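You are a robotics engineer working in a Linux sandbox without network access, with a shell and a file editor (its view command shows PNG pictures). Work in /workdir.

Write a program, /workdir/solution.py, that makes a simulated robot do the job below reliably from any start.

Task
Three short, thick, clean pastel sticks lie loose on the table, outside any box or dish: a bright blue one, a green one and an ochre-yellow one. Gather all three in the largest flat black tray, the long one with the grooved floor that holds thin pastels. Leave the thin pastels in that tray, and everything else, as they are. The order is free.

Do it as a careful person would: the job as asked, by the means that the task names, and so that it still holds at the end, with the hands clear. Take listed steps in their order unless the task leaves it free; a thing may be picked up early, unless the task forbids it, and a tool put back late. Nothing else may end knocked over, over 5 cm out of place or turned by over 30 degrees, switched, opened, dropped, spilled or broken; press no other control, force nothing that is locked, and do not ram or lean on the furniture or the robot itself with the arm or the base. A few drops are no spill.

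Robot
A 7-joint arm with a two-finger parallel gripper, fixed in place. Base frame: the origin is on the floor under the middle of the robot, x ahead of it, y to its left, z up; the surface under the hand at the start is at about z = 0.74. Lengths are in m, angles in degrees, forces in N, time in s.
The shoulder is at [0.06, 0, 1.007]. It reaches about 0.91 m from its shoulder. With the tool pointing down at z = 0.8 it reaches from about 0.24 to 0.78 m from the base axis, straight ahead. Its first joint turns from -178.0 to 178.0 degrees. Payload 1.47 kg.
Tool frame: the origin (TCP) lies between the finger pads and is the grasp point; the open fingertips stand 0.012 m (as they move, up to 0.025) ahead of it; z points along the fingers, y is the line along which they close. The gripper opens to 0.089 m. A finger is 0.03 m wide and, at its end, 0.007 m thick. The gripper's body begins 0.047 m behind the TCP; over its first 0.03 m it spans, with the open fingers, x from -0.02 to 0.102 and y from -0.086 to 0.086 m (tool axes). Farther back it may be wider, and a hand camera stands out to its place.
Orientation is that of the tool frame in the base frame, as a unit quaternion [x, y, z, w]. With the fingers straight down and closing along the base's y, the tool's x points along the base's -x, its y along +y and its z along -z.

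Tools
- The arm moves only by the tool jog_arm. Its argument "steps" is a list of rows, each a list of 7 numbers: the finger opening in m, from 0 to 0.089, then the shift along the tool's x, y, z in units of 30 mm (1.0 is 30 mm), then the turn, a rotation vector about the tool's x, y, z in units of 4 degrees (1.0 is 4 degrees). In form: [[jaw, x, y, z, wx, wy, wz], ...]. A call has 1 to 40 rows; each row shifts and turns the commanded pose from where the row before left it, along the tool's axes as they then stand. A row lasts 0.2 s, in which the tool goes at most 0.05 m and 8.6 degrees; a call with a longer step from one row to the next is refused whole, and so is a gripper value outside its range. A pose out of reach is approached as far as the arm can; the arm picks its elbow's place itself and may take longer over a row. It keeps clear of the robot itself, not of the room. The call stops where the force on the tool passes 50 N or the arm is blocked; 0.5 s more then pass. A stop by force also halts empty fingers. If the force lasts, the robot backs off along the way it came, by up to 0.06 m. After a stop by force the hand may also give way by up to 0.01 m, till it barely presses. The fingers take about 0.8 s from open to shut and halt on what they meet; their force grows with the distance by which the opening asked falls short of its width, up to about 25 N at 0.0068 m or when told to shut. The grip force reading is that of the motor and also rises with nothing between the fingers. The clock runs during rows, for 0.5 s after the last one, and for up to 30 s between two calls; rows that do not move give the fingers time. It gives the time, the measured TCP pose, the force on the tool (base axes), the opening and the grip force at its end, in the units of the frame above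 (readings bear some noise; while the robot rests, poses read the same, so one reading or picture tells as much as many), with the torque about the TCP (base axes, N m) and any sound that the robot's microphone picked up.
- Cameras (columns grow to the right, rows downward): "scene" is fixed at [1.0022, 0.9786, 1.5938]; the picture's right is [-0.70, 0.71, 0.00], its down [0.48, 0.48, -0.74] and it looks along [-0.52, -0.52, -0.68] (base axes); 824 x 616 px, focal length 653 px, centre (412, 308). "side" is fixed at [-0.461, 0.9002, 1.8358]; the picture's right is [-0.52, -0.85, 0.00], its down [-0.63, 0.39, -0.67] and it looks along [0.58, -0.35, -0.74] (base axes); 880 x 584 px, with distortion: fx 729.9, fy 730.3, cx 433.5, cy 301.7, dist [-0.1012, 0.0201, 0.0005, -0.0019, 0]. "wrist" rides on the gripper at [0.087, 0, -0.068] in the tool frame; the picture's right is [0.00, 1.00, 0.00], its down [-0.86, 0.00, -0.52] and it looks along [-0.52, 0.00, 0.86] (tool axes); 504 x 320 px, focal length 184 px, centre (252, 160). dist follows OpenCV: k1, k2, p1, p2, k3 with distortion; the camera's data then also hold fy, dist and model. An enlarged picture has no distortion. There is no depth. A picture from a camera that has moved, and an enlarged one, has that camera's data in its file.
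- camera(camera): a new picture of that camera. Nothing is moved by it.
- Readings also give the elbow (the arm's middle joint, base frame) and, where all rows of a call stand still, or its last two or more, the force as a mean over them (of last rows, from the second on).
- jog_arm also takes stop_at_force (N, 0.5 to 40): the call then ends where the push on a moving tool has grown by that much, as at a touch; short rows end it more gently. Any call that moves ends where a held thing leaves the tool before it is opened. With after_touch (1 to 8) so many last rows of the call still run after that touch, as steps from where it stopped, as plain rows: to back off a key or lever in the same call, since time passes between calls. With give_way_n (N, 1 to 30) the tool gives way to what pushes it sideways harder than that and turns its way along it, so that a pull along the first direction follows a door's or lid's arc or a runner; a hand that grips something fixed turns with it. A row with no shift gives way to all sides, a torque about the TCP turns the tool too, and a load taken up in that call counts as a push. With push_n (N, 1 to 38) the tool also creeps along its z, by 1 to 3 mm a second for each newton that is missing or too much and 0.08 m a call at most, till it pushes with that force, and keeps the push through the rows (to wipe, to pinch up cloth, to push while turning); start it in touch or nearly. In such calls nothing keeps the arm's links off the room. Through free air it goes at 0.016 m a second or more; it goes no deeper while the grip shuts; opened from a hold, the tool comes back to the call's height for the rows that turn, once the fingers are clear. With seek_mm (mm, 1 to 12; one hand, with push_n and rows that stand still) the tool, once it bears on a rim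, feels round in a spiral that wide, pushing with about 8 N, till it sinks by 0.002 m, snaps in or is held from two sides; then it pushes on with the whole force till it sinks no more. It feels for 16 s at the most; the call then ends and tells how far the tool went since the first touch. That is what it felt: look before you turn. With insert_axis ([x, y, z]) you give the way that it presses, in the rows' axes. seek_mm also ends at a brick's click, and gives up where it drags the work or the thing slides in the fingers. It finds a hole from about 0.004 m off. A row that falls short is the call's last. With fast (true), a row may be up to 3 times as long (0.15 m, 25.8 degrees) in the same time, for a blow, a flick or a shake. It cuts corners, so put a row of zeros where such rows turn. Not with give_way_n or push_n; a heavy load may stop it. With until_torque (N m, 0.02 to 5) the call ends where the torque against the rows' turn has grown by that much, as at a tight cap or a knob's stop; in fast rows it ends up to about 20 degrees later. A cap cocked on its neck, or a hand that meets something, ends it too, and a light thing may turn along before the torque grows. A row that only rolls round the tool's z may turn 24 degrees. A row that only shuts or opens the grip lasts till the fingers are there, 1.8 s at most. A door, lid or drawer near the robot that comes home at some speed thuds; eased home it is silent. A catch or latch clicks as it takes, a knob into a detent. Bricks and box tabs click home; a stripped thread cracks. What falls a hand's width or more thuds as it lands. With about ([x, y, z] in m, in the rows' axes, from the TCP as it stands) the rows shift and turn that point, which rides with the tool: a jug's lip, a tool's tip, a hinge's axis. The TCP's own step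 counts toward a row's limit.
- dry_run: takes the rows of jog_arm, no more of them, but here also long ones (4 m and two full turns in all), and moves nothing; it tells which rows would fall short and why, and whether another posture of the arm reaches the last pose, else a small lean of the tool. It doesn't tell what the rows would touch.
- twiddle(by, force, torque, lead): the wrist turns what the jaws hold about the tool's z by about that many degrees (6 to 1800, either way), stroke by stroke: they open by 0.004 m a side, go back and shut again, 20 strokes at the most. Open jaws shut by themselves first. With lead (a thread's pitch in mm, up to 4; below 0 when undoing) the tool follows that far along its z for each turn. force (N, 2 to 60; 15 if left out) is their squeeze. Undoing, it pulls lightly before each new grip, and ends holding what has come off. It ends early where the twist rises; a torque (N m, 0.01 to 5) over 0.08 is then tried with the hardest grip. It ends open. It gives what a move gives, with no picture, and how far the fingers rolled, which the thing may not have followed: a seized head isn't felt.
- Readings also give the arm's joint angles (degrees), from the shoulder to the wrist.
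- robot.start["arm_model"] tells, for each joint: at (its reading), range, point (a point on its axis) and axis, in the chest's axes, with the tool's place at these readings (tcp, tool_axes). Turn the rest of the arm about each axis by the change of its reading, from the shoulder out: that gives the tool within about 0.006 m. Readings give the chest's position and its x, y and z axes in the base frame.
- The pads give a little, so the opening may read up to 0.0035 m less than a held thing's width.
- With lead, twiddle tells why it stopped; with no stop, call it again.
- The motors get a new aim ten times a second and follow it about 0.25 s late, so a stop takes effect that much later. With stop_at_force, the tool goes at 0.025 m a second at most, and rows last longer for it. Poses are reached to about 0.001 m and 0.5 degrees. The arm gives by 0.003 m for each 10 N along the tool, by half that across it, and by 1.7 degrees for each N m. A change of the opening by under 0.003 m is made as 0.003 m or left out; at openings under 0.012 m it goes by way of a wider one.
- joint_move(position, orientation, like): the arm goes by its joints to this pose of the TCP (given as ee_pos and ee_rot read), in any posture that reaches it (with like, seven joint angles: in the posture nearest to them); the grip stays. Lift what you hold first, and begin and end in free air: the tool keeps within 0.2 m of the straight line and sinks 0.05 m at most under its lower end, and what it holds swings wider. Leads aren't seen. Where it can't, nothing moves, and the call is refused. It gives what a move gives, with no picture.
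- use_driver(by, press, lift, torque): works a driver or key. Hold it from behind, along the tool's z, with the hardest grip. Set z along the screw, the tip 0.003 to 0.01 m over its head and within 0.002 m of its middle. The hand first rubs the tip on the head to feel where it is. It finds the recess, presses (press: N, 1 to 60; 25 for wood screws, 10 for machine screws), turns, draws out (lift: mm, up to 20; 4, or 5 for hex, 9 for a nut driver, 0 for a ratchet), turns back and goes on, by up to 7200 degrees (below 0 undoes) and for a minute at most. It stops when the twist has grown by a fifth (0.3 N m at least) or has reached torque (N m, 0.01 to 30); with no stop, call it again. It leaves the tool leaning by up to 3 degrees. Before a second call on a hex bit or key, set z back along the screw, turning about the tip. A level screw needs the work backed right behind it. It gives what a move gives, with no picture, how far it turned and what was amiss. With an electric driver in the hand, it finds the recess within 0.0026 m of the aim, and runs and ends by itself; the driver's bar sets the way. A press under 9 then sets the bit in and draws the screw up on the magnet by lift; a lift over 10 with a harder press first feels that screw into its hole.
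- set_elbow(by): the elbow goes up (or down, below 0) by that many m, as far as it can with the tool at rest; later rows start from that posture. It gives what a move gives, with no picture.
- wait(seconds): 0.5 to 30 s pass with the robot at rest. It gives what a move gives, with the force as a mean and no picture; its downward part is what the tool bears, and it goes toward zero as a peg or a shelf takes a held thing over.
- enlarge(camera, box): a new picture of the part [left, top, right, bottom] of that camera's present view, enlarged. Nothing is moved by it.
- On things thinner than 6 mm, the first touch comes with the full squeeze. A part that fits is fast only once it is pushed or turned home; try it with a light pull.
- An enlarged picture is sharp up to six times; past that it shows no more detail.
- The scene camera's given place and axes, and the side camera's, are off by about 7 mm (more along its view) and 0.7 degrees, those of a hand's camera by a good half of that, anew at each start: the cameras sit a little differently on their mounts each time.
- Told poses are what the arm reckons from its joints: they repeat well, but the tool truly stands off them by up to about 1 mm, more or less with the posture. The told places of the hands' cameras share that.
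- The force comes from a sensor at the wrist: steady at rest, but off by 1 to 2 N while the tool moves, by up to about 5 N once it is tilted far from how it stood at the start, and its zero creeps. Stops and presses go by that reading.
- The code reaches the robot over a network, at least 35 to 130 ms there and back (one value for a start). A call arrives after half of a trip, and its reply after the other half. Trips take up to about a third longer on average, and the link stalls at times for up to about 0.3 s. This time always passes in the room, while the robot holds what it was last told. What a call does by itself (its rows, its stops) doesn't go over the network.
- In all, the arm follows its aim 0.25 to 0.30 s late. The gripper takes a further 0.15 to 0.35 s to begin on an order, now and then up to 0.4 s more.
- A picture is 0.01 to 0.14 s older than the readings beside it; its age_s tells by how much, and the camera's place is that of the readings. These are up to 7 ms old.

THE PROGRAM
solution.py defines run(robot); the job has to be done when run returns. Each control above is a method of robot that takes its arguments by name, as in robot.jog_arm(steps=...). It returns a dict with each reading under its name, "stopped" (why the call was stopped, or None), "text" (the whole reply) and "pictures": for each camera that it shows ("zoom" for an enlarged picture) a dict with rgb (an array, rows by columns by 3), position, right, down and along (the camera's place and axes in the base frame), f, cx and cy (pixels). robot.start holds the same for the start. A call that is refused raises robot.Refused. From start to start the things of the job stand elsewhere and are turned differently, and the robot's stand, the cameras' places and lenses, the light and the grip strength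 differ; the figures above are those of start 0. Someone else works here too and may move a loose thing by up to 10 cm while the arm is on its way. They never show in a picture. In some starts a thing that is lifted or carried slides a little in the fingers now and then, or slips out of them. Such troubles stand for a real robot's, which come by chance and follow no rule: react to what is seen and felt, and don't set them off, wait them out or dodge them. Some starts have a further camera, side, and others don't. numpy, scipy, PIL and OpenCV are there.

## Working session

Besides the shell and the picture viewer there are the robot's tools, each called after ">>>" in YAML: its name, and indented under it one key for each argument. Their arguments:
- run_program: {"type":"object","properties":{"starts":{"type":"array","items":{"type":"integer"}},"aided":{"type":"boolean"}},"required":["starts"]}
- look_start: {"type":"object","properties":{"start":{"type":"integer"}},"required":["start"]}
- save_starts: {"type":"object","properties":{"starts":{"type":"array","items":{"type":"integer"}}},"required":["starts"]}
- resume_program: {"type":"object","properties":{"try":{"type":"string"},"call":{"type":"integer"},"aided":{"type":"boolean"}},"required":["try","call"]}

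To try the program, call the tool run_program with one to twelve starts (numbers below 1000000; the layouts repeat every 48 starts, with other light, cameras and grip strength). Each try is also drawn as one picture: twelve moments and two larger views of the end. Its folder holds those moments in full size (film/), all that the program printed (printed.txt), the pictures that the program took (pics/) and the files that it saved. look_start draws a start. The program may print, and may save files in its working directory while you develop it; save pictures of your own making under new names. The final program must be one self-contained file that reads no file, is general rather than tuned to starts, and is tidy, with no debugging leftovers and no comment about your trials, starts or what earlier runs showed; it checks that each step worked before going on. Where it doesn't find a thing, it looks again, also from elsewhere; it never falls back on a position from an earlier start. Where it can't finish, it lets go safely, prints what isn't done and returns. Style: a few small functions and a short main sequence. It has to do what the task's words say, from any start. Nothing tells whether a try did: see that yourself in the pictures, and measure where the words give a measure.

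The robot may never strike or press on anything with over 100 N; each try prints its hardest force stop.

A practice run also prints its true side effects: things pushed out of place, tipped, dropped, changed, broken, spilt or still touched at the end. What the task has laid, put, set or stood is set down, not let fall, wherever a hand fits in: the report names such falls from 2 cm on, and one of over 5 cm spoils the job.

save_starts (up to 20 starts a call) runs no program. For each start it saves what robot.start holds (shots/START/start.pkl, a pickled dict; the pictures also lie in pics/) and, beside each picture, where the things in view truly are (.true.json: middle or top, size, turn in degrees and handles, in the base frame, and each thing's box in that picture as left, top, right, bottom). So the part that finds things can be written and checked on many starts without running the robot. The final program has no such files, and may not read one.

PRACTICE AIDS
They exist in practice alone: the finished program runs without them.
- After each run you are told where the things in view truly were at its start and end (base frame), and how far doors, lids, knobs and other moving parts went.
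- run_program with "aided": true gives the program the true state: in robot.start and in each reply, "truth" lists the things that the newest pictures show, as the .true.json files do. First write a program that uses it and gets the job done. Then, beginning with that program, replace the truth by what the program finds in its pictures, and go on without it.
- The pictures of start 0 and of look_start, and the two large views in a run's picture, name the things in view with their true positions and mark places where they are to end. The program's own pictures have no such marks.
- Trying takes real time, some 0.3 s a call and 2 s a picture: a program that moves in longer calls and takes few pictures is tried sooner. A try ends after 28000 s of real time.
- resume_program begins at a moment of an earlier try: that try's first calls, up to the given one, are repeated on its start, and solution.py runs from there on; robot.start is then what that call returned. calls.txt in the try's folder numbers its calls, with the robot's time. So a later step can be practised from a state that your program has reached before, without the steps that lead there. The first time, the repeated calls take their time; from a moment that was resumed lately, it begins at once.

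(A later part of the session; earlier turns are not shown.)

View /workdir/view/a.png

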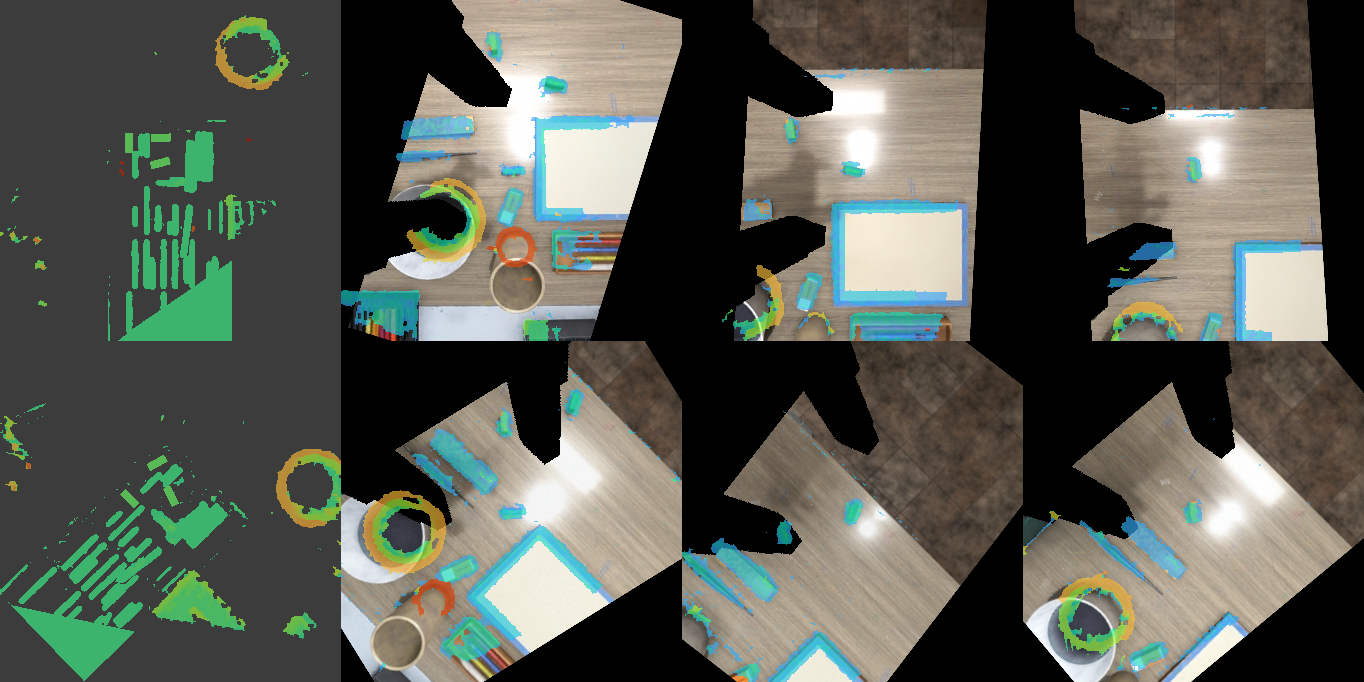

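```bash
cd /workdir && cat -n solution.py
```

```text
     1	"""Gather the three loose pastel sticks in the long grooved tray.
     2	
     3	The fixed cameras tell roughly where things are. The wrist camera then measures
     4	them, and the heights around them, from several places. Every grip and every
     5	release is chosen by testing a model of the hand against those heights.
     6	
     7	A pose is [x, y, z, heading, lean, tilt], in m and degrees: the hand's camera
     8	side faces the heading, the fingers tilt forward that way and lean sideways.
     9	"""
    10	import itertools
    11	from collections import namedtuple
    12	
    13	import cv2
    14	import numpy as np
    15	from scipy import ndimage
    16	from scipy.optimize import least_squares
    17	from scipy.spatial.transform import Rotation
    18	
    19	TABLE = 0.74
    20	STICK = np.array([0.038, 0.014, 0.014])
    21	COLOURS = {"blue": (198, 228, 0.38), "green": (115, 160, 0.28), "ochre": (31, 54, 0.55)}  # hues, saturation
    22	TRAY_SIZE = np.array([0.45, 0.238])
    23	TRAY_TOP, TRAY_RIM, GROOVE_PITCH = TABLE + 0.012, 0.017, 0.0114
    24	
    25	SHOULDER = np.array([0.06, 0.0, 1.007])
    26	ARM_LENGTH, HAND_LENGTH, WRIST_OFFSET = 0.644, 0.247, 0.076
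    27	LENS = np.array([0.087, 0.0, -0.068])
    28	LENS_AXES = np.array([[0, 1, 0], [-0.856, 0, -0.518], [-0.518, 0, 0.856]])
    29	LENS_DOWN = 31.2  # the tilt at which the wrist camera looks straight down
    30	FINGERS_DOWN = Rotation.from_euler("x", 180, degrees=True)
    31	OPEN = 0.089
    32	TRAVEL_Z, LENS_Z = TABLE + 0.185, TABLE + 0.29
    33	
    34	Stick = namedtuple("Stick", "xy yaw misfit")
    35	Tray = namedtuple("Tray", "xy yaw score")
    36	Grip = namedtuple("Grip", "pose opening")
    37	
    38	
    39	class Setback(Exception):
    40	    """A step did not work out."""
    41	
    42	
    43	# ---------------------------------------------------------------- geometry
    44	
    45	def wrap(angle, period=360):
    46	    return (angle + period / 2) % period - period / 2
    47	
    48	
    49	def unit(angle):
    50	    return np.stack([np.cos(np.radians(angle)), np.sin(np.radians(angle))], -1)
    51	
    52	
    53	def azimuth(point):
    54	    return np.degrees(np.arctan2(point[..., 1] - SHOULDER[1], point[..., 0] - SHOULDER[0]))
    55	
    56	
    57	def radius(point):
    58	    return np.linalg.norm(point[..., :2] - SHOULDER[:2], axis=-1)
    59	
    60	
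    61	def polar(distance, angle):
    62	    return SHOULDER[:2] + np.asarray(distance)[..., None] * unit(angle)
    63	
    64	
    65	def rotation(pose):
    66	    return Rotation.from_euler("ZXY", pose[..., 3:] * [1, 1, -1], degrees=True) * FINGERS_DOWN
    67	
    68	
    69	def at_height(pose, z):
    70	    moved = pose.copy()
    71	    moved[..., 2] = z
    72	    return moved
    73	
    74	
    75	def wrist_centre(poses):
    76	    """Where the wrist joint is when it lies as near to the shoulder as it can."""
    77	    axis = rotation(poses).apply([0, 0, 1])
    78	    back = poses[:, :3] - HAND_LENGTH * axis
    79	    aside = SHOULDER - back
    80	    aside -= (aside * axis).sum(1, keepdims=True) * axis
    81	    return back + WRIST_OFFSET * aside / np.linalg.norm(aside, axis=1, keepdims=True)
    82	
    83	
    84	def in_reach(poses):
    85	    """Whether the hand can come straight down to each pose."""
    86	    stretch = [np.linalg.norm(wrist_centre(p) - SHOULDER, axis=1) for p in (poses, at_height(poses, TRAVEL_Z))]
    87	    return (np.max(stretch, 0) < ARM_LENGTH) & (np.abs(wrap(poses[:, 3] - azimuth(poses))) < 115)
    88	
    89	
    90	def fingertip(opening):
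    91	    return np.interp(opening, [0.02, 0.055, OPEN], [0.0245, 0.0215, 0.012])
    92	
    93	
    94	def hand_boxes(opening):
    95	    """Pads, fingers, knuckles, body, flange and camera as x, y, z ranges in the tool frame."""
    96	    y, z = opening / 2, fingertip(opening)
    97	    finger = [(-0.016, 0.016, y, y + 0.007, z - 0.042, z), (-0.008, 0.008, y, y + 0.014, z - 0.045, z - 0.008),
    98	              (-0.008, 0.008, y, y + 0.019, z - 0.056, z - 0.04), (-0.008, 0.008, y, y + 0.04, z - 0.09, z - 0.056)]
    99	    other = [(x0, x1, -y1, -y0, z0, z1) for x0, x1, y0, y1, z0, z1 in finger]
   100	    body = [(-0.027, 0.027, -0.052, 0.052, -0.1, -0.05), (-0.037, 0.037, -0.052, 0.052, -0.16, -0.1),
   101	            (-0.04, 0.04, -0.04, 0.04, -0.27, -0.16), (0.07, 0.105, -0.014, 0.014, -0.1, -0.065)]
   102	    return np.reshape(finger + other + body, (-1, 3, 2))
   103	
   104	
   105	def box_points(box, spacing):
   106	    """Points all over the faces of a box."""
   107	    lines = [np.linspace(low, high, int((high - low) / spacing) + 2) for low, high in box]
   108	    points = np.stack(np.meshgrid(*lines), -1).reshape(-1, 3)
   109	    return points[((points == box[:, 0]) | (points == box[:, 1])).any(1)]
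   110	
   111	
   112	def hand_points(opening):
   113	    return np.vstack([box_points(box, 0.005 if box[2, 1] > 0 else 0.012) for box in hand_boxes(opening)])
   114	
   115	
   116	class Grid:
   117	    """Square cells on a level plane; the first index runs along x."""
   118	
   119	    def __init__(self, middle, half, cell):
   120	        self.corner, self.cell, self.size = middle[:2] - half, cell, int(2 * half / cell) + 1
   121	        self.xy = self.corner + cell * np.moveaxis(np.indices((self.size, self.size)), 0, -1)
   122	
   123	    def index(self, points):
   124	        cells = np.rint((points[..., :2] - self.corner) / self.cell).astype(int).clip(0, self.size - 1)
   125	        return cells[..., 0], cells[..., 1]
   126	
   127	    def within(self, middle, yaw, size):
   128	        """The cells inside a turned rectangle."""
   129	        return (np.abs((self.xy - middle) @ unit(np.array([yaw, yaw + 90])).T) < np.asarray(size) / 2).all(-1)
   130	
   131	
   132	# ---------------------------------------------------------------- pictures
   133	
   134	class View:
   135	    """A picture with its camera. `mount` corrects the camera's given place and axes."""
   136	
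   137	    def __init__(self, picture, mount=np.zeros(6), opening=None):
   138	        axes = np.array([picture["right"], picture["down"], picture["along"]])
   139	        self.picture, self.rgb = picture, picture["rgb"]
   140	        self.position = picture["position"] + mount[:3] @ axes
   141	        self.axes = Rotation.from_rotvec(mount[3:]).as_matrix() @ axes
   142	        self.matrix = np.array([[picture["f"], 0, picture["cx"] - 0.5],
   143	                                [0, picture.get("fy", picture["f"]), picture["cy"] - 0.5], [0, 0, 1]])
   144	        self.clear = np.ones(self.rgb.shape[:2], np.uint8)
   145	        if opening is not None:
   146	            self.hide_hand(opening, mount[:3])
   147	
   148	    def hide_hand(self, opening, shift):
   149	        for box in hand_boxes(opening)[:8]:
   150	            seen = ((box_points(box, 0.02) - LENS) @ LENS_AXES.T - shift) @ self.matrix.T
   151	            seen = seen[seen[:, 2] > 0.005]
   152	            cv2.fillConvexPoly(self.clear, cv2.convexHull((seen[:, :2] / seen[:, 2:]).astype(np.int32)), 0)
   153	        self.clear[-15:] = 0
   154	        self.clear = cv2.erode(self.clear, np.ones((11, 11), np.uint8))
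   155	
   156	    def rays(self, pixels):
   157	        return np.c_[pixels, np.ones(len(pixels))] @ np.linalg.inv(self.matrix).T @ self.axes
   158	
   159	    def homography(self, z):
   160	        return self.matrix @ self.axes @ np.c_[np.eye(3)[:, :2], [0, 0, z] - self.position]
   161	
   162	    def from_above(self, grid, z):
   163	        """The picture laid on the grid at height z, and which cells it shows."""
   164	        seen = (np.dstack([grid.xy, np.full(grid.xy.shape[:2], z)]) - self.position) @ self.axes.T
   165	        x, y = np.moveaxis(seen[..., :2] / np.maximum(seen[..., 2:], 1e-3), -1, 0).clip(-2, 2)
   166	        k1, k2, p1, p2, k3 = self.picture.get("dist", np.zeros(5))
   167	        r = np.minimum(x * x + y * y, 1.5)
   168	        gain = 1 + r * (k1 + r * (k2 + r * k3))
   169	        bent = np.dstack([x * gain + 2 * p1 * x * y + p2 * (r + 2 * x * x),
   170	                          y * gain + 2 * p2 * x * y + p1 * (r + 2 * y * y)])
   171	        pixels = np.float32(bent * np.diag(self.matrix)[:2] + self.matrix[:2, 2])
   172	        shown = (cv2.remap(self.clear, pixels, None, cv2.INTER_NEAREST) > 0) & (seen[..., 2] > 0.01)
   173	        return cv2.remap(self.rgb, pixels, None, cv2.INTER_LINEAR) * shown[..., None], shown
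   174	
   175	
   176	def smooth(image, sigma):
   177	    return cv2.GaussianBlur(np.float32(image), (0, 0), sigma)
   178	
   179	
   180	def sticks_in(view, grid, colour, floor=TABLE):
   181	    """The patches that have a stick's colour and shape, the likeliest first."""
   182	    rgb, shown = view.from_above(grid, floor + 0.008)
   183	    hue, saturation, value = cv2.split(cv2.cvtColor(smooth(rgb / 255, 0.8), cv2.COLOR_RGB2HSV))
   184	    low, high, least = COLOURS[colour]
   185	    coloured = np.uint8((hue > low) & (hue < high) & (saturation > least) & (value > 0.15))
   186	    disc = cv2.getStructuringElement(cv2.MORPH_ELLIPSE, (int(0.007 / grid.cell) | 1,) * 2)
   187	    labels, _ = ndimage.label(cv2.morphologyEx(coloured, cv2.MORPH_OPEN, disc))
   188	    bare = (saturation < 0.42) & (((hue > 15) & (hue < 70) & (value > 0.18)) | ((saturation < 0.15) & (value > 0.5)))
   189	    found, pad = [], int(0.02 / grid.cell)
   190	    for label, box in enumerate(ndimage.find_objects(labels), 1):
   191	        box = tuple(slice(max(0, side.start - pad), side.stop + pad) for side in box)
   192	        patch = labels[box] == label
   193	        points = grid.xy[box][patch]
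   194	        area = len(points) * grid.cell ** 2
   195	        if area < 2e-4 or radius(points.mean(0)) > 1:
   196	            continue
   197	        spread, axes = np.linalg.eigh(np.cov(points.T))
   198	        width, length = np.sqrt(12 * spread)
   199	        gap = ndimage.distance_transform_edt(~patch) * grid.cell
   200	        around = bare[box][(gap > 0.004) & (gap < 0.018) & shown[box]]
   201	        misfit = max(abs(length - 0.038) / 0.013, (0.013 - width) / 0.005, (width - 0.014) / 0.017,
   202	                     (1.03 - area / (length * width)) / 0.2, (0.9 - np.percentile(value[box][patch], 70)) / 0.7,
   203	                     (1 - around.mean()) / 0.55 if floor == TABLE else 0)
   204	        if misfit < 1:
   205	            found.append(Stick(points.mean(0), np.degrees(np.arctan2(axes[1, 1], axes[0, 1])), misfit))
   206	    return sorted(found, key=lambda stick: stick.misfit)
   207	
   208	
   209	def tray_in(rgb, shown, grid, yaws):
   210	    """The dark, tray-sized rectangle with the most grooves and thin pastels along it and the best edges."""
   211	    length, width = np.rint(TRAY_SIZE / grid.cell).astype(int)
   212	    pitch = GROOVE_PITCH / grid.cell
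   213	    inner = cv2.erode(np.uint8(shown), np.ones((7, 7), np.uint8))
   214	    shade = np.log(rgb.min(2) + 12.0)
   215	    fine = (shade - smooth(shade, pitch / 2)).clip(-0.25, 0.25)
   216	    fine *= inner / np.sqrt(smooth(fine * fine, 1.3 * pitch) + 0.001)
   217	    coarse = cv2.morphologyEx(smooth(shade, 1), cv2.MORPH_CLOSE, np.ones((int(pitch) | 1,) * 2, np.uint8))
   218	    layers = np.float32(np.dstack([fine, coarse, np.ptp(rgb, axis=2), inner]))
   219	    phase = np.float32(2 * np.pi / pitch * np.arange(grid.size))
   220	
   221	    def mean(image, size):
   222	        return cv2.blur(np.float32(image), size, borderType=cv2.BORDER_CONSTANT)
   223	
   224	    def best_at(yaw):
   225	        turn = cv2.getRotationMatrix2D(((grid.size - 1) / 2,) * 2, -float(yaw), 1)
   226	        fine, shade, chroma, inner = cv2.split(cv2.warpAffine(layers, turn, (grid.size,) * 2))
   227	        grooves = sum(mean(fine * wave(phase), (int(3 * pitch),) * 2) ** 2 for wave in (np.cos, np.sin))
   228	        thin = cv2.morphologyEx(chroma, cv2.MORPH_TOPHAT, np.ones((1, int(pitch) | 1), np.uint8))
   229	        pastels = cv2.erode(thin, np.ones((int(3 * pitch), 1), np.uint8)) > 20
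   230	        score = mean(grooves + 2 * pastels - 0.2 * (shade > np.log(120)), (width, length))
   231	        for axis, half, side in ((0, length // 2, (width, 1)), (1, width // 2, (1, length))):
   232	            darkening = (np.roll(shade, 2, axis) - np.roll(shade, -2, axis)).clip(-1, 1)
   233	            edge = mean(darkening * np.abs(darkening) * inner, side)
   234	            score += 0.05 * (np.roll(edge, half, axis).clip(0) - np.roll(edge, -half, axis).clip(max=0))
   235	        _, top, _, cell = cv2.minMaxLoc(score)
   236	        return Tray(grid.corner + grid.cell * (cv2.invertAffineTransform(turn) @ [*cell, 1])[::-1], yaw, top)
   237	
   238	    return max(map(best_at, yaws), key=lambda tray: tray.score)
   239	
   240	
   241	def camera_mount(views):
   242	    """The small error in the wrist camera's mounting, from features that the views share."""
   243	    sift = cv2.SIFT_create(contrastThreshold=0.02)
   244	    features = [sift.detectAndCompute(cv2.cvtColor(view.rgb, cv2.COLOR_RGB2GRAY), view.clear) for view in views]
   245	    pairs = []
   246	    for (i, (spots_i, looks_i)), (j, (spots_j, looks_j)) in itertools.combinations(enumerate(features), 2):
   247	        if np.linalg.norm(views[i].position - views[j].position) > 0.03 and min(len(spots_i), len(spots_j)) > 1:
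   248	            same = [(spots_i[a.queryIdx].pt, spots_j[a.trainIdx].pt)
   249	                    for a, b in cv2.BFMatcher().knnMatch(looks_i, looks_j, k=2) if a.distance < 0.7 * b.distance]
   250	            pairs.append((i, j, np.reshape(same, (-1, 2, 2)) - 0.25))
   251	
   252	    def misses(mount):
   253	        fixed = [View(view.picture, mount) for view in views]
   254	        errors = [mount / 0.004]
   255	        for i, j, pixels in pairs:
   256	            normal = np.cross(fixed[j].position - fixed[i].position, fixed[i].rays(pixels[:, 0]))
   257	            off = (normal * fixed[j].rays(pixels[:, 1])).sum(1) / np.linalg.norm(normal, axis=1)
   258	            errors.append(np.tanh(off * fixed[j].matrix[0, 0] / 1.5) * 1.5)
   259	        return np.concatenate(errors)
   260	
   261	    return least_squares(misses, np.zeros(6), x_scale=0.004).x
   262	
   263	
   264	def surface_points(main, others):
   265	    """The points of the main view whose height the other views agree on."""
   266	    def detail(view):
   267	        root = np.sqrt(np.float32(view.rgb))
   268	        return root - smooth(root, 2.5)
   269	
   270	    def energy(image):
   271	        return cv2.blur(cv2.transform(image * image, np.ones((1, 3))), (5, 5))
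   272	
   273	    own, details, above = detail(main), [detail(view) for view in others], main.position[2] - TABLE
   274	    own_energy, size = energy(own) + 0.01, main.rgb.shape[1::-1]
   275	    usable = [cv2.erode(view.clear, np.ones((5, 5), np.uint8), borderValue=0) for view in others]
< truncated lines 277-365 >
...g), gaps[cost.argmin()]))
   365	    cost, grip, gap = min(options, key=lambda option: option[0], default=(np.inf, None, 0))
   366	    if cost == np.inf:
   367	        raise Setback("no room or reach for a grip")
   368	    print("  grip", grip.pose.round(3), grip.opening, "cost %.1f gap %.4f" % (cost, gap))  # DEBUG
   369	    return grip
   370	
   371	
   372	def choose_release(tray, grid, heights, pose, stick, width):
   373	    """The pose that lays the held stick on bare grooves, and where the stick then lies."""
   374	    obstacles = Obstacles(grid, heights)
   375	    inside = grid.within(tray.xy, tray.yaw, TRAY_SIZE - 2 * TRAY_RIM)
   376	    room = np.minimum(ndimage.distance_transform_edt(inside) * grid.cell, obstacles.gaps[0])
   377	    spots = grid.xy[(room > 0.008) & (radius(grid.xy) < 0.78)]
   378	    outline = box_points(np.c_[-STICK, STICK] / 2, 0.004)[:, :2]
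   379	    offset = (pose[:2] - stick.xy) @ unit(np.array([stick.yaw, stick.yaw + 90])).T
   380	    options = []
   381	    for yaw in tray.yaw + np.arange(0, 360, 15):
   382	        axes = unit(np.array([yaw, yaw + 90]))
   383	        gaps = room[grid.index(spots[:, None] + np.unique(outline, axis=0) @ axes)].min(1)
   384	        poses = np.tile(pose + [0, 0, TRAY_TOP - TABLE, yaw - stick.yaw, 0, 0], (len(spots), 1))
   385	        poses[:, :2] = spots + offset @ axes
   386	        keep = np.flatnonzero((gaps > 0.002) & in_reach(poses))
   387	        if len(keep):
   388	            gaps = np.minimum(gaps[keep], obstacles.around_hand(poses[keep], width + 0.008))
   389	            cost = ((0.006 - gaps).clip(0) / 0.0005 + radius(spots[keep]) / 0.02 + 2 * abs(unit(yaw - tray.yaw)[0])
   390	                    + np.abs(wrap(poses[keep, 3] - azimuth(poses[keep]))) / 100)
   391	            cost[gaps < 0.002] = np.inf
   392	            best = cost.argmin()
   393	            options.append((cost[best], poses[keep[best]], Stick(spots[keep[best]], yaw, 0), gaps[best]))
   394	    cost, release, laid, gap = min(options, key=lambda option: option[0], default=(np.inf, None, None, 0))
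   395	    if cost == np.inf:
   396	        raise Setback("no free place in the tray")
   397	    print("  release", release.round(3), laid, "cost %.1f gap %.4f" % (cost, gap))  # DEBUG
   398	    return release, laid
   399	
   400	
   401	# ---------------------------------------------------------------- the arm
   402	
   403	class Arm:
   404	    def __init__(self, robot):
   405	        self.robot, self.state, self.jaw, self.mount = robot, robot.start, OPEN, np.zeros(6)
   406	
   407	    @property
   408	    def pose(self):
   409	        position = np.array(self.state["ee_pos"])
   410	        angles = (Rotation.from_quat(self.state["ee_rot"]) * FINGERS_DOWN).as_euler("ZXY", degrees=True) * [1, 1, -1]
   411	        untwisted = azimuth(position) - self.state["joint angles"][6]
   412	        return np.r_[position, untwisted + wrap(angles[0] - untwisted), angles[1:]]
   413	
   414	    @property
   415	    def holding(self):
   416	        return self.jaw == 0 and self.state["opening"] > 0.006
   417	
   418	    def rows(self, goal, step):
   419	        """Rows that lead to the goal on an arc round the shoulder."""
   420	        pose = self.pose
   421	        start = np.r_[radius(pose), azimuth(pose), pose[2:]]
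   422	        bearing = start[1] + wrap(azimuth(goal) - start[1])
   423	        end = np.r_[radius(goal), bearing, goal[2], bearing + wrap(goal[3] - bearing), goal[4:]]
   424	        change = end - start
   425	        way = np.linalg.norm([change[0], np.radians(change[1]) * max(start[0], end[0]), change[2]])
   426	        path = np.linspace(start, end, int(max(way / step, np.abs(change[3:]).sum() / 8)) + 2)
   427	        path[:, :2] = polar(path[:, 0], path[:, 1])
   428	        turns = rotation(path)
   429	        shifts = turns[:-1].inv().apply(np.diff(path[:, :3], axis=0)) / 0.03
   430	        twists = (turns[:-1].inv() * turns[1:]).as_rotvec(degrees=True) / 4
   431	        return np.c_[np.full(len(shifts), self.jaw), shifts, twists].tolist()
   432	
   433	    def move(self, goal, step=0.04, **options):
   434	        """Go to a pose; tells whether a touch ended the move."""
   435	        rows, held = self.rows(goal, step), self.holding
   436	        for first in range(0, len(rows), 40):
   437	            self.state = self.robot.jog_arm(steps=rows[first:first + 40], **options)
   438	            if self.state["stopped"]: print("  stopped:", self.state["stopped"], self.pose.round(4), self.state["wrist_force"], self.state["opening"])  # DEBUG
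   439	            if held and not self.holding:
   440	                raise Setback("the stick slipped out")
   441	            if self.state["stopped"]:
   442	                if not options:
   443	                    raise Setback("the arm was stopped: " + self.state["stopped"])
   444	                return True
   445	        if np.linalg.norm(self.pose[:3] - goal[:3]) > 0.004: print("  short", goal.round(3), self.pose.round(3), self.state["joint angles"])  # DEBUG
   446	        return False
   447	
   448	    def set_jaw(self, opening):
   449	        self.jaw = opening
   450	        self.state = self.robot.jog_arm(steps=[[opening, 0, 0, 0, 0, 0, 0]] * 2)
   451	
   452	    def rise(self):
   453	        if self.pose[2] < TRAVEL_Z - 0.01:
   454	            self.move(at_height(self.pose, TRAVEL_Z), 0.025)
   455	
   456	    def get_ready(self):
   457	        """Untwist the wrist and bring the elbow up over the shoulder."""
   458	        pose = self.pose
   459	        self.move(np.r_[pose[:2], max(pose[2], TRAVEL_Z + 0.04), azimuth(pose), 0, 0])
   460	        if abs(self.state["joint angles"][2]) > 30:
   461	            self.state = self.robot.set_elbow(by=0.2)
   462	            like = [float(azimuth(pose)), -10, 0, 125, 0, 65, 0]
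   463	            self.state = self.robot.joint_move(position=self.state["ee_pos"], orientation=self.state["ee_rot"], like=like)
   464	
   465	    def look(self):
   466	        return View(self.robot.camera(camera="wrist")["pictures"]["wrist"], self.mount, self.state["opening"])
   467	
   468	    def look_down(self, xy, turn=0, tilt=LENS_DOWN):
   469	        """A wrist picture from over a place, or from as near as the arm gets."""
   470	        self.rise()
   471	        if not self.holding:
   472	            self.jaw = OPEN
   473	        pose = np.r_[polar(np.clip(radius(xy), 0.42, 0.85), azimuth(xy)), LENS_Z, azimuth(xy) + turn, 0, tilt]
   474	        pose[:3] -= rotation(pose).apply(LENS)
   475	        pose[2] = max(pose[2], TRAVEL_Z)
   476	        self.move(pose)
   477	        return self.look()
   478	
   479	    def survey(self, xy):
   480	        """Five pictures round a place and the way to it; the last is from right over it."""
   481	        reach, bearing = min(radius(xy), 0.85), azimuth(xy)
   482	        offsets = ((-0.025, -0.05), (-0.025, 0.05), (-0.085, 0.035), (-0.085, -0.035), (0, 0))
   483	        return [self.look_down(polar(reach + out, bearing) + side * unit(bearing + 90)) for out, side in offsets]
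   484	
   485	    def room_views(self):
   486	        names = [name for name in self.robot.start["pictures"] if name != "wrist"]
   487	        return [View(self.robot.camera(camera=name)["pictures"][name]) for name in names]
   488	
   489	
   490	# ---------------------------------------------------------------- the job
   491	
   492	def search(arm, bearings):
   493	    """Pictures from the fixed cameras, then from the wrist over the given stretch of table."""
   494	    yield from arm.room_views()
   495	    for bearing in np.linspace(min(bearings), max(bearings), int(np.ptp(bearings) / 20) + 2):
   496	        for reach in (0.55, 0.78):
   497	            yield arm.look_down(polar(reach, bearing))
   498	        yield from arm.room_views()
   499	
   500	
   501	def tray_lookout(tray):
   502	    """The middle of the tray's nearer half."""
   503	    return min((tray.xy + side * 0.13 * unit(tray.yaw) for side in (-1, 1)), key=radius)
   504	
   505	
   506	def map_tray(tray, views):
   507	    """The tray as the wrist sees it, and the heights in and around it."""
   508	    fine = Grid(tray.xy, 0.32, 0.001)
   509	    layers, shown = zip(*(view.from_above(fine, TRAY_TOP) for view in views))
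   510	    rgb = np.uint8(np.ma.median(np.ma.array(layers, mask=~np.stack([shown] * 3, -1)), axis=0).filled(0))
   511	    shown = np.any(shown, 0)
   512	    tray = tray_in(rgb, shown, fine, tray.yaw + np.arange(-4, 4.1, 0.5))
   513	    colour = smooth(rgb, 1)
   514	    filled = (np.ptp(colour, axis=2) > 8 + 0.2 * colour.min(2)) | ~shown
   515	    grid = Grid(tray_lookout(tray), 0.34, 0.002)
   516	    heights = heights_in(views, grid)
   517	    inside = grid.within(tray.xy, tray.yaw, TRAY_SIZE + 0.01)
   518	    top = TRAY_TOP - TABLE
   519	    heights[heights < top + 0.007] = 0
   520	    heights = np.maximum(heights, (top + 0.009) * (inside & filled[fine.index(grid.xy)]))
   521	    DEBUG.append(("tray", tray, rgb, grid.corner, heights))  # DEBUG
   522	    print("  tray", tray)  # DEBUG
   523	    return tray, grid, heights
   524	
   525	
   526	def find_tray(arm, bearings):
   527	    room = Grid(SHOULDER, 1.05, 0.0025)
   528	    for view in search(arm, bearings):
   529	        tray = tray_in(*view.from_above(room, TRAY_TOP), room, range(0, 180, 3))
   530	        print("  rough", tray)  # DEBUG
   531	        if tray.score > 0.15:
   532	            return tray
   533	    raise Setback("the tray was not found")
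   534	
   535	
   536	def locate(arm, colour, near):
   537	    """The stick as seen from right over it."""
   538	    for _ in range(3):
   539	        found = sticks_in(arm.look_down(near), Grid(near, 0.2, 0.001), colour)
   540	        if not found:
   541	            return None
   542	        stick = min(found, key=lambda stick: np.linalg.norm(stick.xy - near))
   543	        if np.linalg.norm(stick.xy - near) < 0.04:
   544	            return stick
   545	        near = stick.xy
   546	
   547	
   548	def find_stick(arm, colour, bearings):
   549	    room = Grid(SHOULDER, 1.0, 0.002)
   550	    for view in search(arm, bearings):
   551	        for guess in sticks_in(view, room, colour)[:2]:
   552	            print("  guess", guess)  # DEBUG
   553	            if min(bearings) - 60 < azimuth(guess.xy) < max(bearings) + 60:
   554	                stick = locate(arm, colour, guess.xy)
   555	                if stick:
   556	                    return stick
   557	    raise Setback("it was not found")
   558	
   559	
   560	def still_there(view, colour, stick, floor=TABLE, within=0.006):
   561	    for seen in sticks_in(view, Grid(stick.xy, 0.06, 0.0005), colour, floor):
   562	        if np.linalg.norm(seen.xy - stick.xy) < within:
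   563	            print("  seen", seen, (seen.xy - stick.xy).round(4))  # DEBUG
   564	            return seen
   565	    raise Setback("it is not where it should be")
   566	
   567	
   568	def pick_up(arm, colour, stick):
   569	    views = arm.survey(stick.xy)
   570	    stick = still_there(views[-1], colour, stick)
   571	    grid = Grid(stick.xy, 0.34, 0.002)
   572	    heights = heights_in(views, grid)
   573	    DEBUG.append((colour, stick, views[-1].from_above(grid, TABLE)[0], grid.corner, heights))  # DEBUG
   574	    grip = choose_grip(stick, grid, heights)
   575	    arm.jaw = grip.opening
   576	    arm.move(at_height(grip.pose, TRAVEL_Z))
   577	    if arm.move(at_height(grip.pose, grip.pose[2] + 0.035), stop_at_force=5):
   578	        raise Setback("the hand met something")
   579	    still_there(arm.look(), colour, stick)
   580	    arm.move(grip.pose, 0.003, stop_at_force=4)
   581	    if arm.pose[2] > grip.pose[2] + 0.004:
   582	        raise Setback("the hand met something")
   583	    arm.set_jaw(0)
   584	    print("  held", arm.state["opening"], arm.state["gripper_force"], arm.state["wrist_force"], (arm.pose - grip.pose).round(4), arm.state["joint angles"])  # DEBUG
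   585	    if not arm.holding:
   586	        raise Setback("the fingers closed on nothing")
   587	    pose = arm.pose
   588	    lengthwise = arm.state["opening"] > 0.028
   589	    middle = stick.xy + ((pose[:2] - stick.xy) @ unit(pose[3] + 90)) * unit(pose[3] + 90)
   590	    return pose, Stick(middle, pose[3] + 90 * lengthwise, 0)
   591	
   592	
   593	def lay_down(arm, release):
   594	    arm.rise()
   595	    arm.move(at_height(release, TRAVEL_Z))
   596	    arm.move(at_height(release, release[2] + 0.035), 0.025)
   597	    arm.move(at_height(release, release[2] + 0.008), 0.003, stop_at_force=4)
   598	    arm.move(at_height(release, release[2] - 0.002), 0.001, stop_at_force=3)
   599	    print("  down", (arm.pose - release).round(4), arm.state["opening"], arm.state["wrist_force"])  # DEBUG
   600	    arm.set_jaw(arm.state["opening"] + 0.01)
   601	    arm.move(at_height(arm.pose, release[2] + 0.025), 0.008)
   602	    arm.rise()
   603	
   604	
   605	DEBUG = []  # DEBUG
   606	
   607	
   608	def run(robot):
   609	    arm = Arm(robot)
   610	    bearings = [azimuth(arm.pose)]
   611	    arm.get_ready()
   612	    print(arm.state["joint angles"])  # DEBUG
   613	    tray = find_tray(arm, bearings)
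   614	    lookout = tray_lookout(tray)
   615	    bearings.append(azimuth(lookout))
   616	    views = arm.survey(lookout)
   617	    arm.mount = camera_mount(views + [arm.look_down(lookout, 45, 20), arm.look_down(lookout, -40), arm.look_down(lookout, 0, 0)])
   618	    print("mount", (arm.mount[:3] * 1000).round(1), np.degrees(arm.mount[3:]).round(2))  # DEBUG
   619	    tray, grid, heights = map_tray(tray, [View(view.picture, arm.mount, OPEN) for view in views])
   620	    left = list(COLOURS)
   621	    for colour in left * 4:
   622	        if colour not in left:
   623	            continue
   624	        print(colour, arm.state["clock"])  # DEBUG
   625	        try:
   626	            stick = find_stick(arm, colour, bearings)
   627	            bearings.append(azimuth(stick.xy))
   628	            pose, stick = pick_up(arm, colour, stick)
   629	            release, laid = choose_release(tray, grid, heights, pose, stick, arm.state["opening"] + 0.002)
   630	            lay_down(arm, release)
   631	            laid = still_there(arm.look_down(laid.xy), colour, laid, TRAY_TOP, 0.025)
   632	            heights[grid.within(laid.xy, laid.yaw, STICK[:2] + 0.002)] = TRAY_TOP - TABLE + STICK[2]
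   633	            left.remove(colour)
   634	        except Setback as setback:
   635	            print(f"{colour} stick: {setback}")
   636	            arm.set_jaw(max(arm.jaw, 0.03))
   637	    arm.rise()
   638	    import pickle; pickle.dump([(a, tuple(b), c, d, e) for a, b, c, d, e in DEBUG], open("debug.pkl", "wb"))  # DEBUG
   639	    print("Not in the tray: " + ", ".join(left) if left else "All three sticks are in the tray.")
```

```bash
cd /workdir && ls -la . runs view | head -120 && cat dev.py dbg.py
```

```text
.:
total 128
drwxr-xr-x  7 agent agent  4096 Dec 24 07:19 .
drwxr-xr-x 22 root  root   4096 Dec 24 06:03 ..
-rw-r--r--  1 agent agent   420 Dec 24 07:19 dbg.py
-rw-r--r--  1 agent agent  1157 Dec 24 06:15 dev.py
-rw-r--r--  1 agent agent  2956 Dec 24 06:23 feas.py
-rw-r--r--  1 agent agent   559 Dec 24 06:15 mont.py
-rw-r--r--  1 agent agent  8425 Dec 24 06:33 per.py
drwxr-xr-x  2 agent agent  4096 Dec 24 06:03 pics
drwxr-xr-x  9 agent agent  4096 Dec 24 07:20 runs
drwxr-xr-x 38 agent agent  4096 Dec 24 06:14 shots
-rw-r--r--  1 agent agent 30989 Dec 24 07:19 solution.py
drwxr-xr-x  3 agent agent  4096 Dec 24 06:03 start0
-rw-r--r--  1 agent agent   788 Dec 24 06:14 summ.py
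-rw-r--r--  1 agent agent   724 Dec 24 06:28 t1.py
-rw-r--r--  1 agent agent   746 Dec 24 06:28 t2.py
-rw-r--r--  1 agent agent  1380 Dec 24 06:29 t3.py
-rw-r--r--  1 agent agent  1057 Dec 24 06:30 t4.py
-rw-r--r--  1 agent agent   767 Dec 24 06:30 t5.py
-rw-r--r--  1 agent agent   831 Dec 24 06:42 t6.py
-rw-r--r--  1 agent agent  1225 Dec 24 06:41 t7.py
-rw-r--r--  1 agent agent   409 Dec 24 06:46 t8.py
-rw-r--r--  1 agent agent   859 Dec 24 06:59 t9.py
drwxr-xr-x  2 agent agent  4096 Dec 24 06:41 view

runs:
total 36
drwxr-xr-x 9 agent agent 4096 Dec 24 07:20 .
drwxr-xr-x 7 agent agent 4096 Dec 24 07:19 ..
drwxr-xr-x 4 agent agent 4096 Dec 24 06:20 003_start0
drwxr-xr-x 4 agent agent 4096 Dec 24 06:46 004_start20
drwxr-xr-x 4 agent agent 4096 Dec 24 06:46 004_start27
drwxr-xr-x 4 agent agent 4096 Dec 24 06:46 004_start35
drwxr-xr-x 4 agent agent 4096 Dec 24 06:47 004_start5
drwxr-xr-x 4 agent agent 4096 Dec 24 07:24 005_start0
drwxr-xr-x 4 agent agent 4096 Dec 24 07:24 005_start27

view:
total 9032
drwxr-xr-x 2 agent agent    4096 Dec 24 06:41 .
drwxr-xr-x 7 agent agent    4096 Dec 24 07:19 ..
-rw-r--r-- 1 agent agent  756122 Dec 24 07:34 a.png
-rw-r--r-- 1 agent agent 1358709 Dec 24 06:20 b.png
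-rw-r--r-- 1 agent agent 4885596 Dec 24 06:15 m1.png
-rw-r--r-- 1 agent agent 2234869 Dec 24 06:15 o.png
import pickle,json,glob,numpy as np,cv2
def load(i): return pickle.load(open(f'/workdir/shots/{i}/start.pkl','rb'))
def truth(i):
    th={}
    for f in glob.glob(f'/workdir/shots/{i}/pics/*.true.json'):
        for t in json.load(open(f))['things']:
            th[(t['name'],tuple(t.get('centre',t.get('top'))))]=t
    return list(th.values())
def project(pic,P):
    d=np.asarray(P,float)-pic['position']
    z=d@pic['along']; x=d@pic['right']/z; y=d@pic['down']/z
    if 'dist' in pic:
        k1,k2,p1,p2,k3=pic['dist']; r=x*x+y*y
        g=1+k1*r+k2*r*r+k3*r**3
        x,y=x*g+2*p1*x*y+p2*(r+2*x*x),y*g+p1*(r+2*y*y)+2*p2*x*y
    return np.stack([pic['cx']+pic['f']*x,pic['cy']+pic.get('fy',pic['f'])*y],-1),z
def ortho(pic,x0,x1,y0,y1,z,res):
    X,Y=np.meshgrid(np.arange(x0,x1,res),np.arange(y1,y0,-res))
    uv,d=project(pic,np.stack([X,Y,X*0+z],-1)); uv[d<0.02]=-10
    return cv2.remap(pic['rgb'],uv[...,0].astype('f4')-.5,uv[...,1].astype('f4')-.5,cv2.INTER_CUBIC)
def loadpic(p):
    d=json.load(open(p[:-4]+'.json')); d={k:(np.array(v) if isinstance(v,list) else v) for k,v in d.items()}
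    d['rgb']=cv2.imread(p)[:,:,::-1].copy(); return d
import sys,pickle,numpy as np,cv2
D=pickle.load(open(sys.argv[1]+'/debug.pkl','rb')); out=[]
for name,obj,rgb,corner,H in D:
    if name=='tray': rgb=np.zeros(H.shape+(3,),'u1')+60
    col=cv2.applyColorMap((np.sqrt(np.clip(H,0,0.135)/0.135)*255).astype('u1'),cv2.COLORMAP_TURBO)
    out.append(np.where(H[...,None]>0,0.65*col+0.35*rgb[...,::-1],rgb[...,::-1]).astype('u1'))
cv2.imwrite('view/a.png',np.hstack(out[:5]))
```

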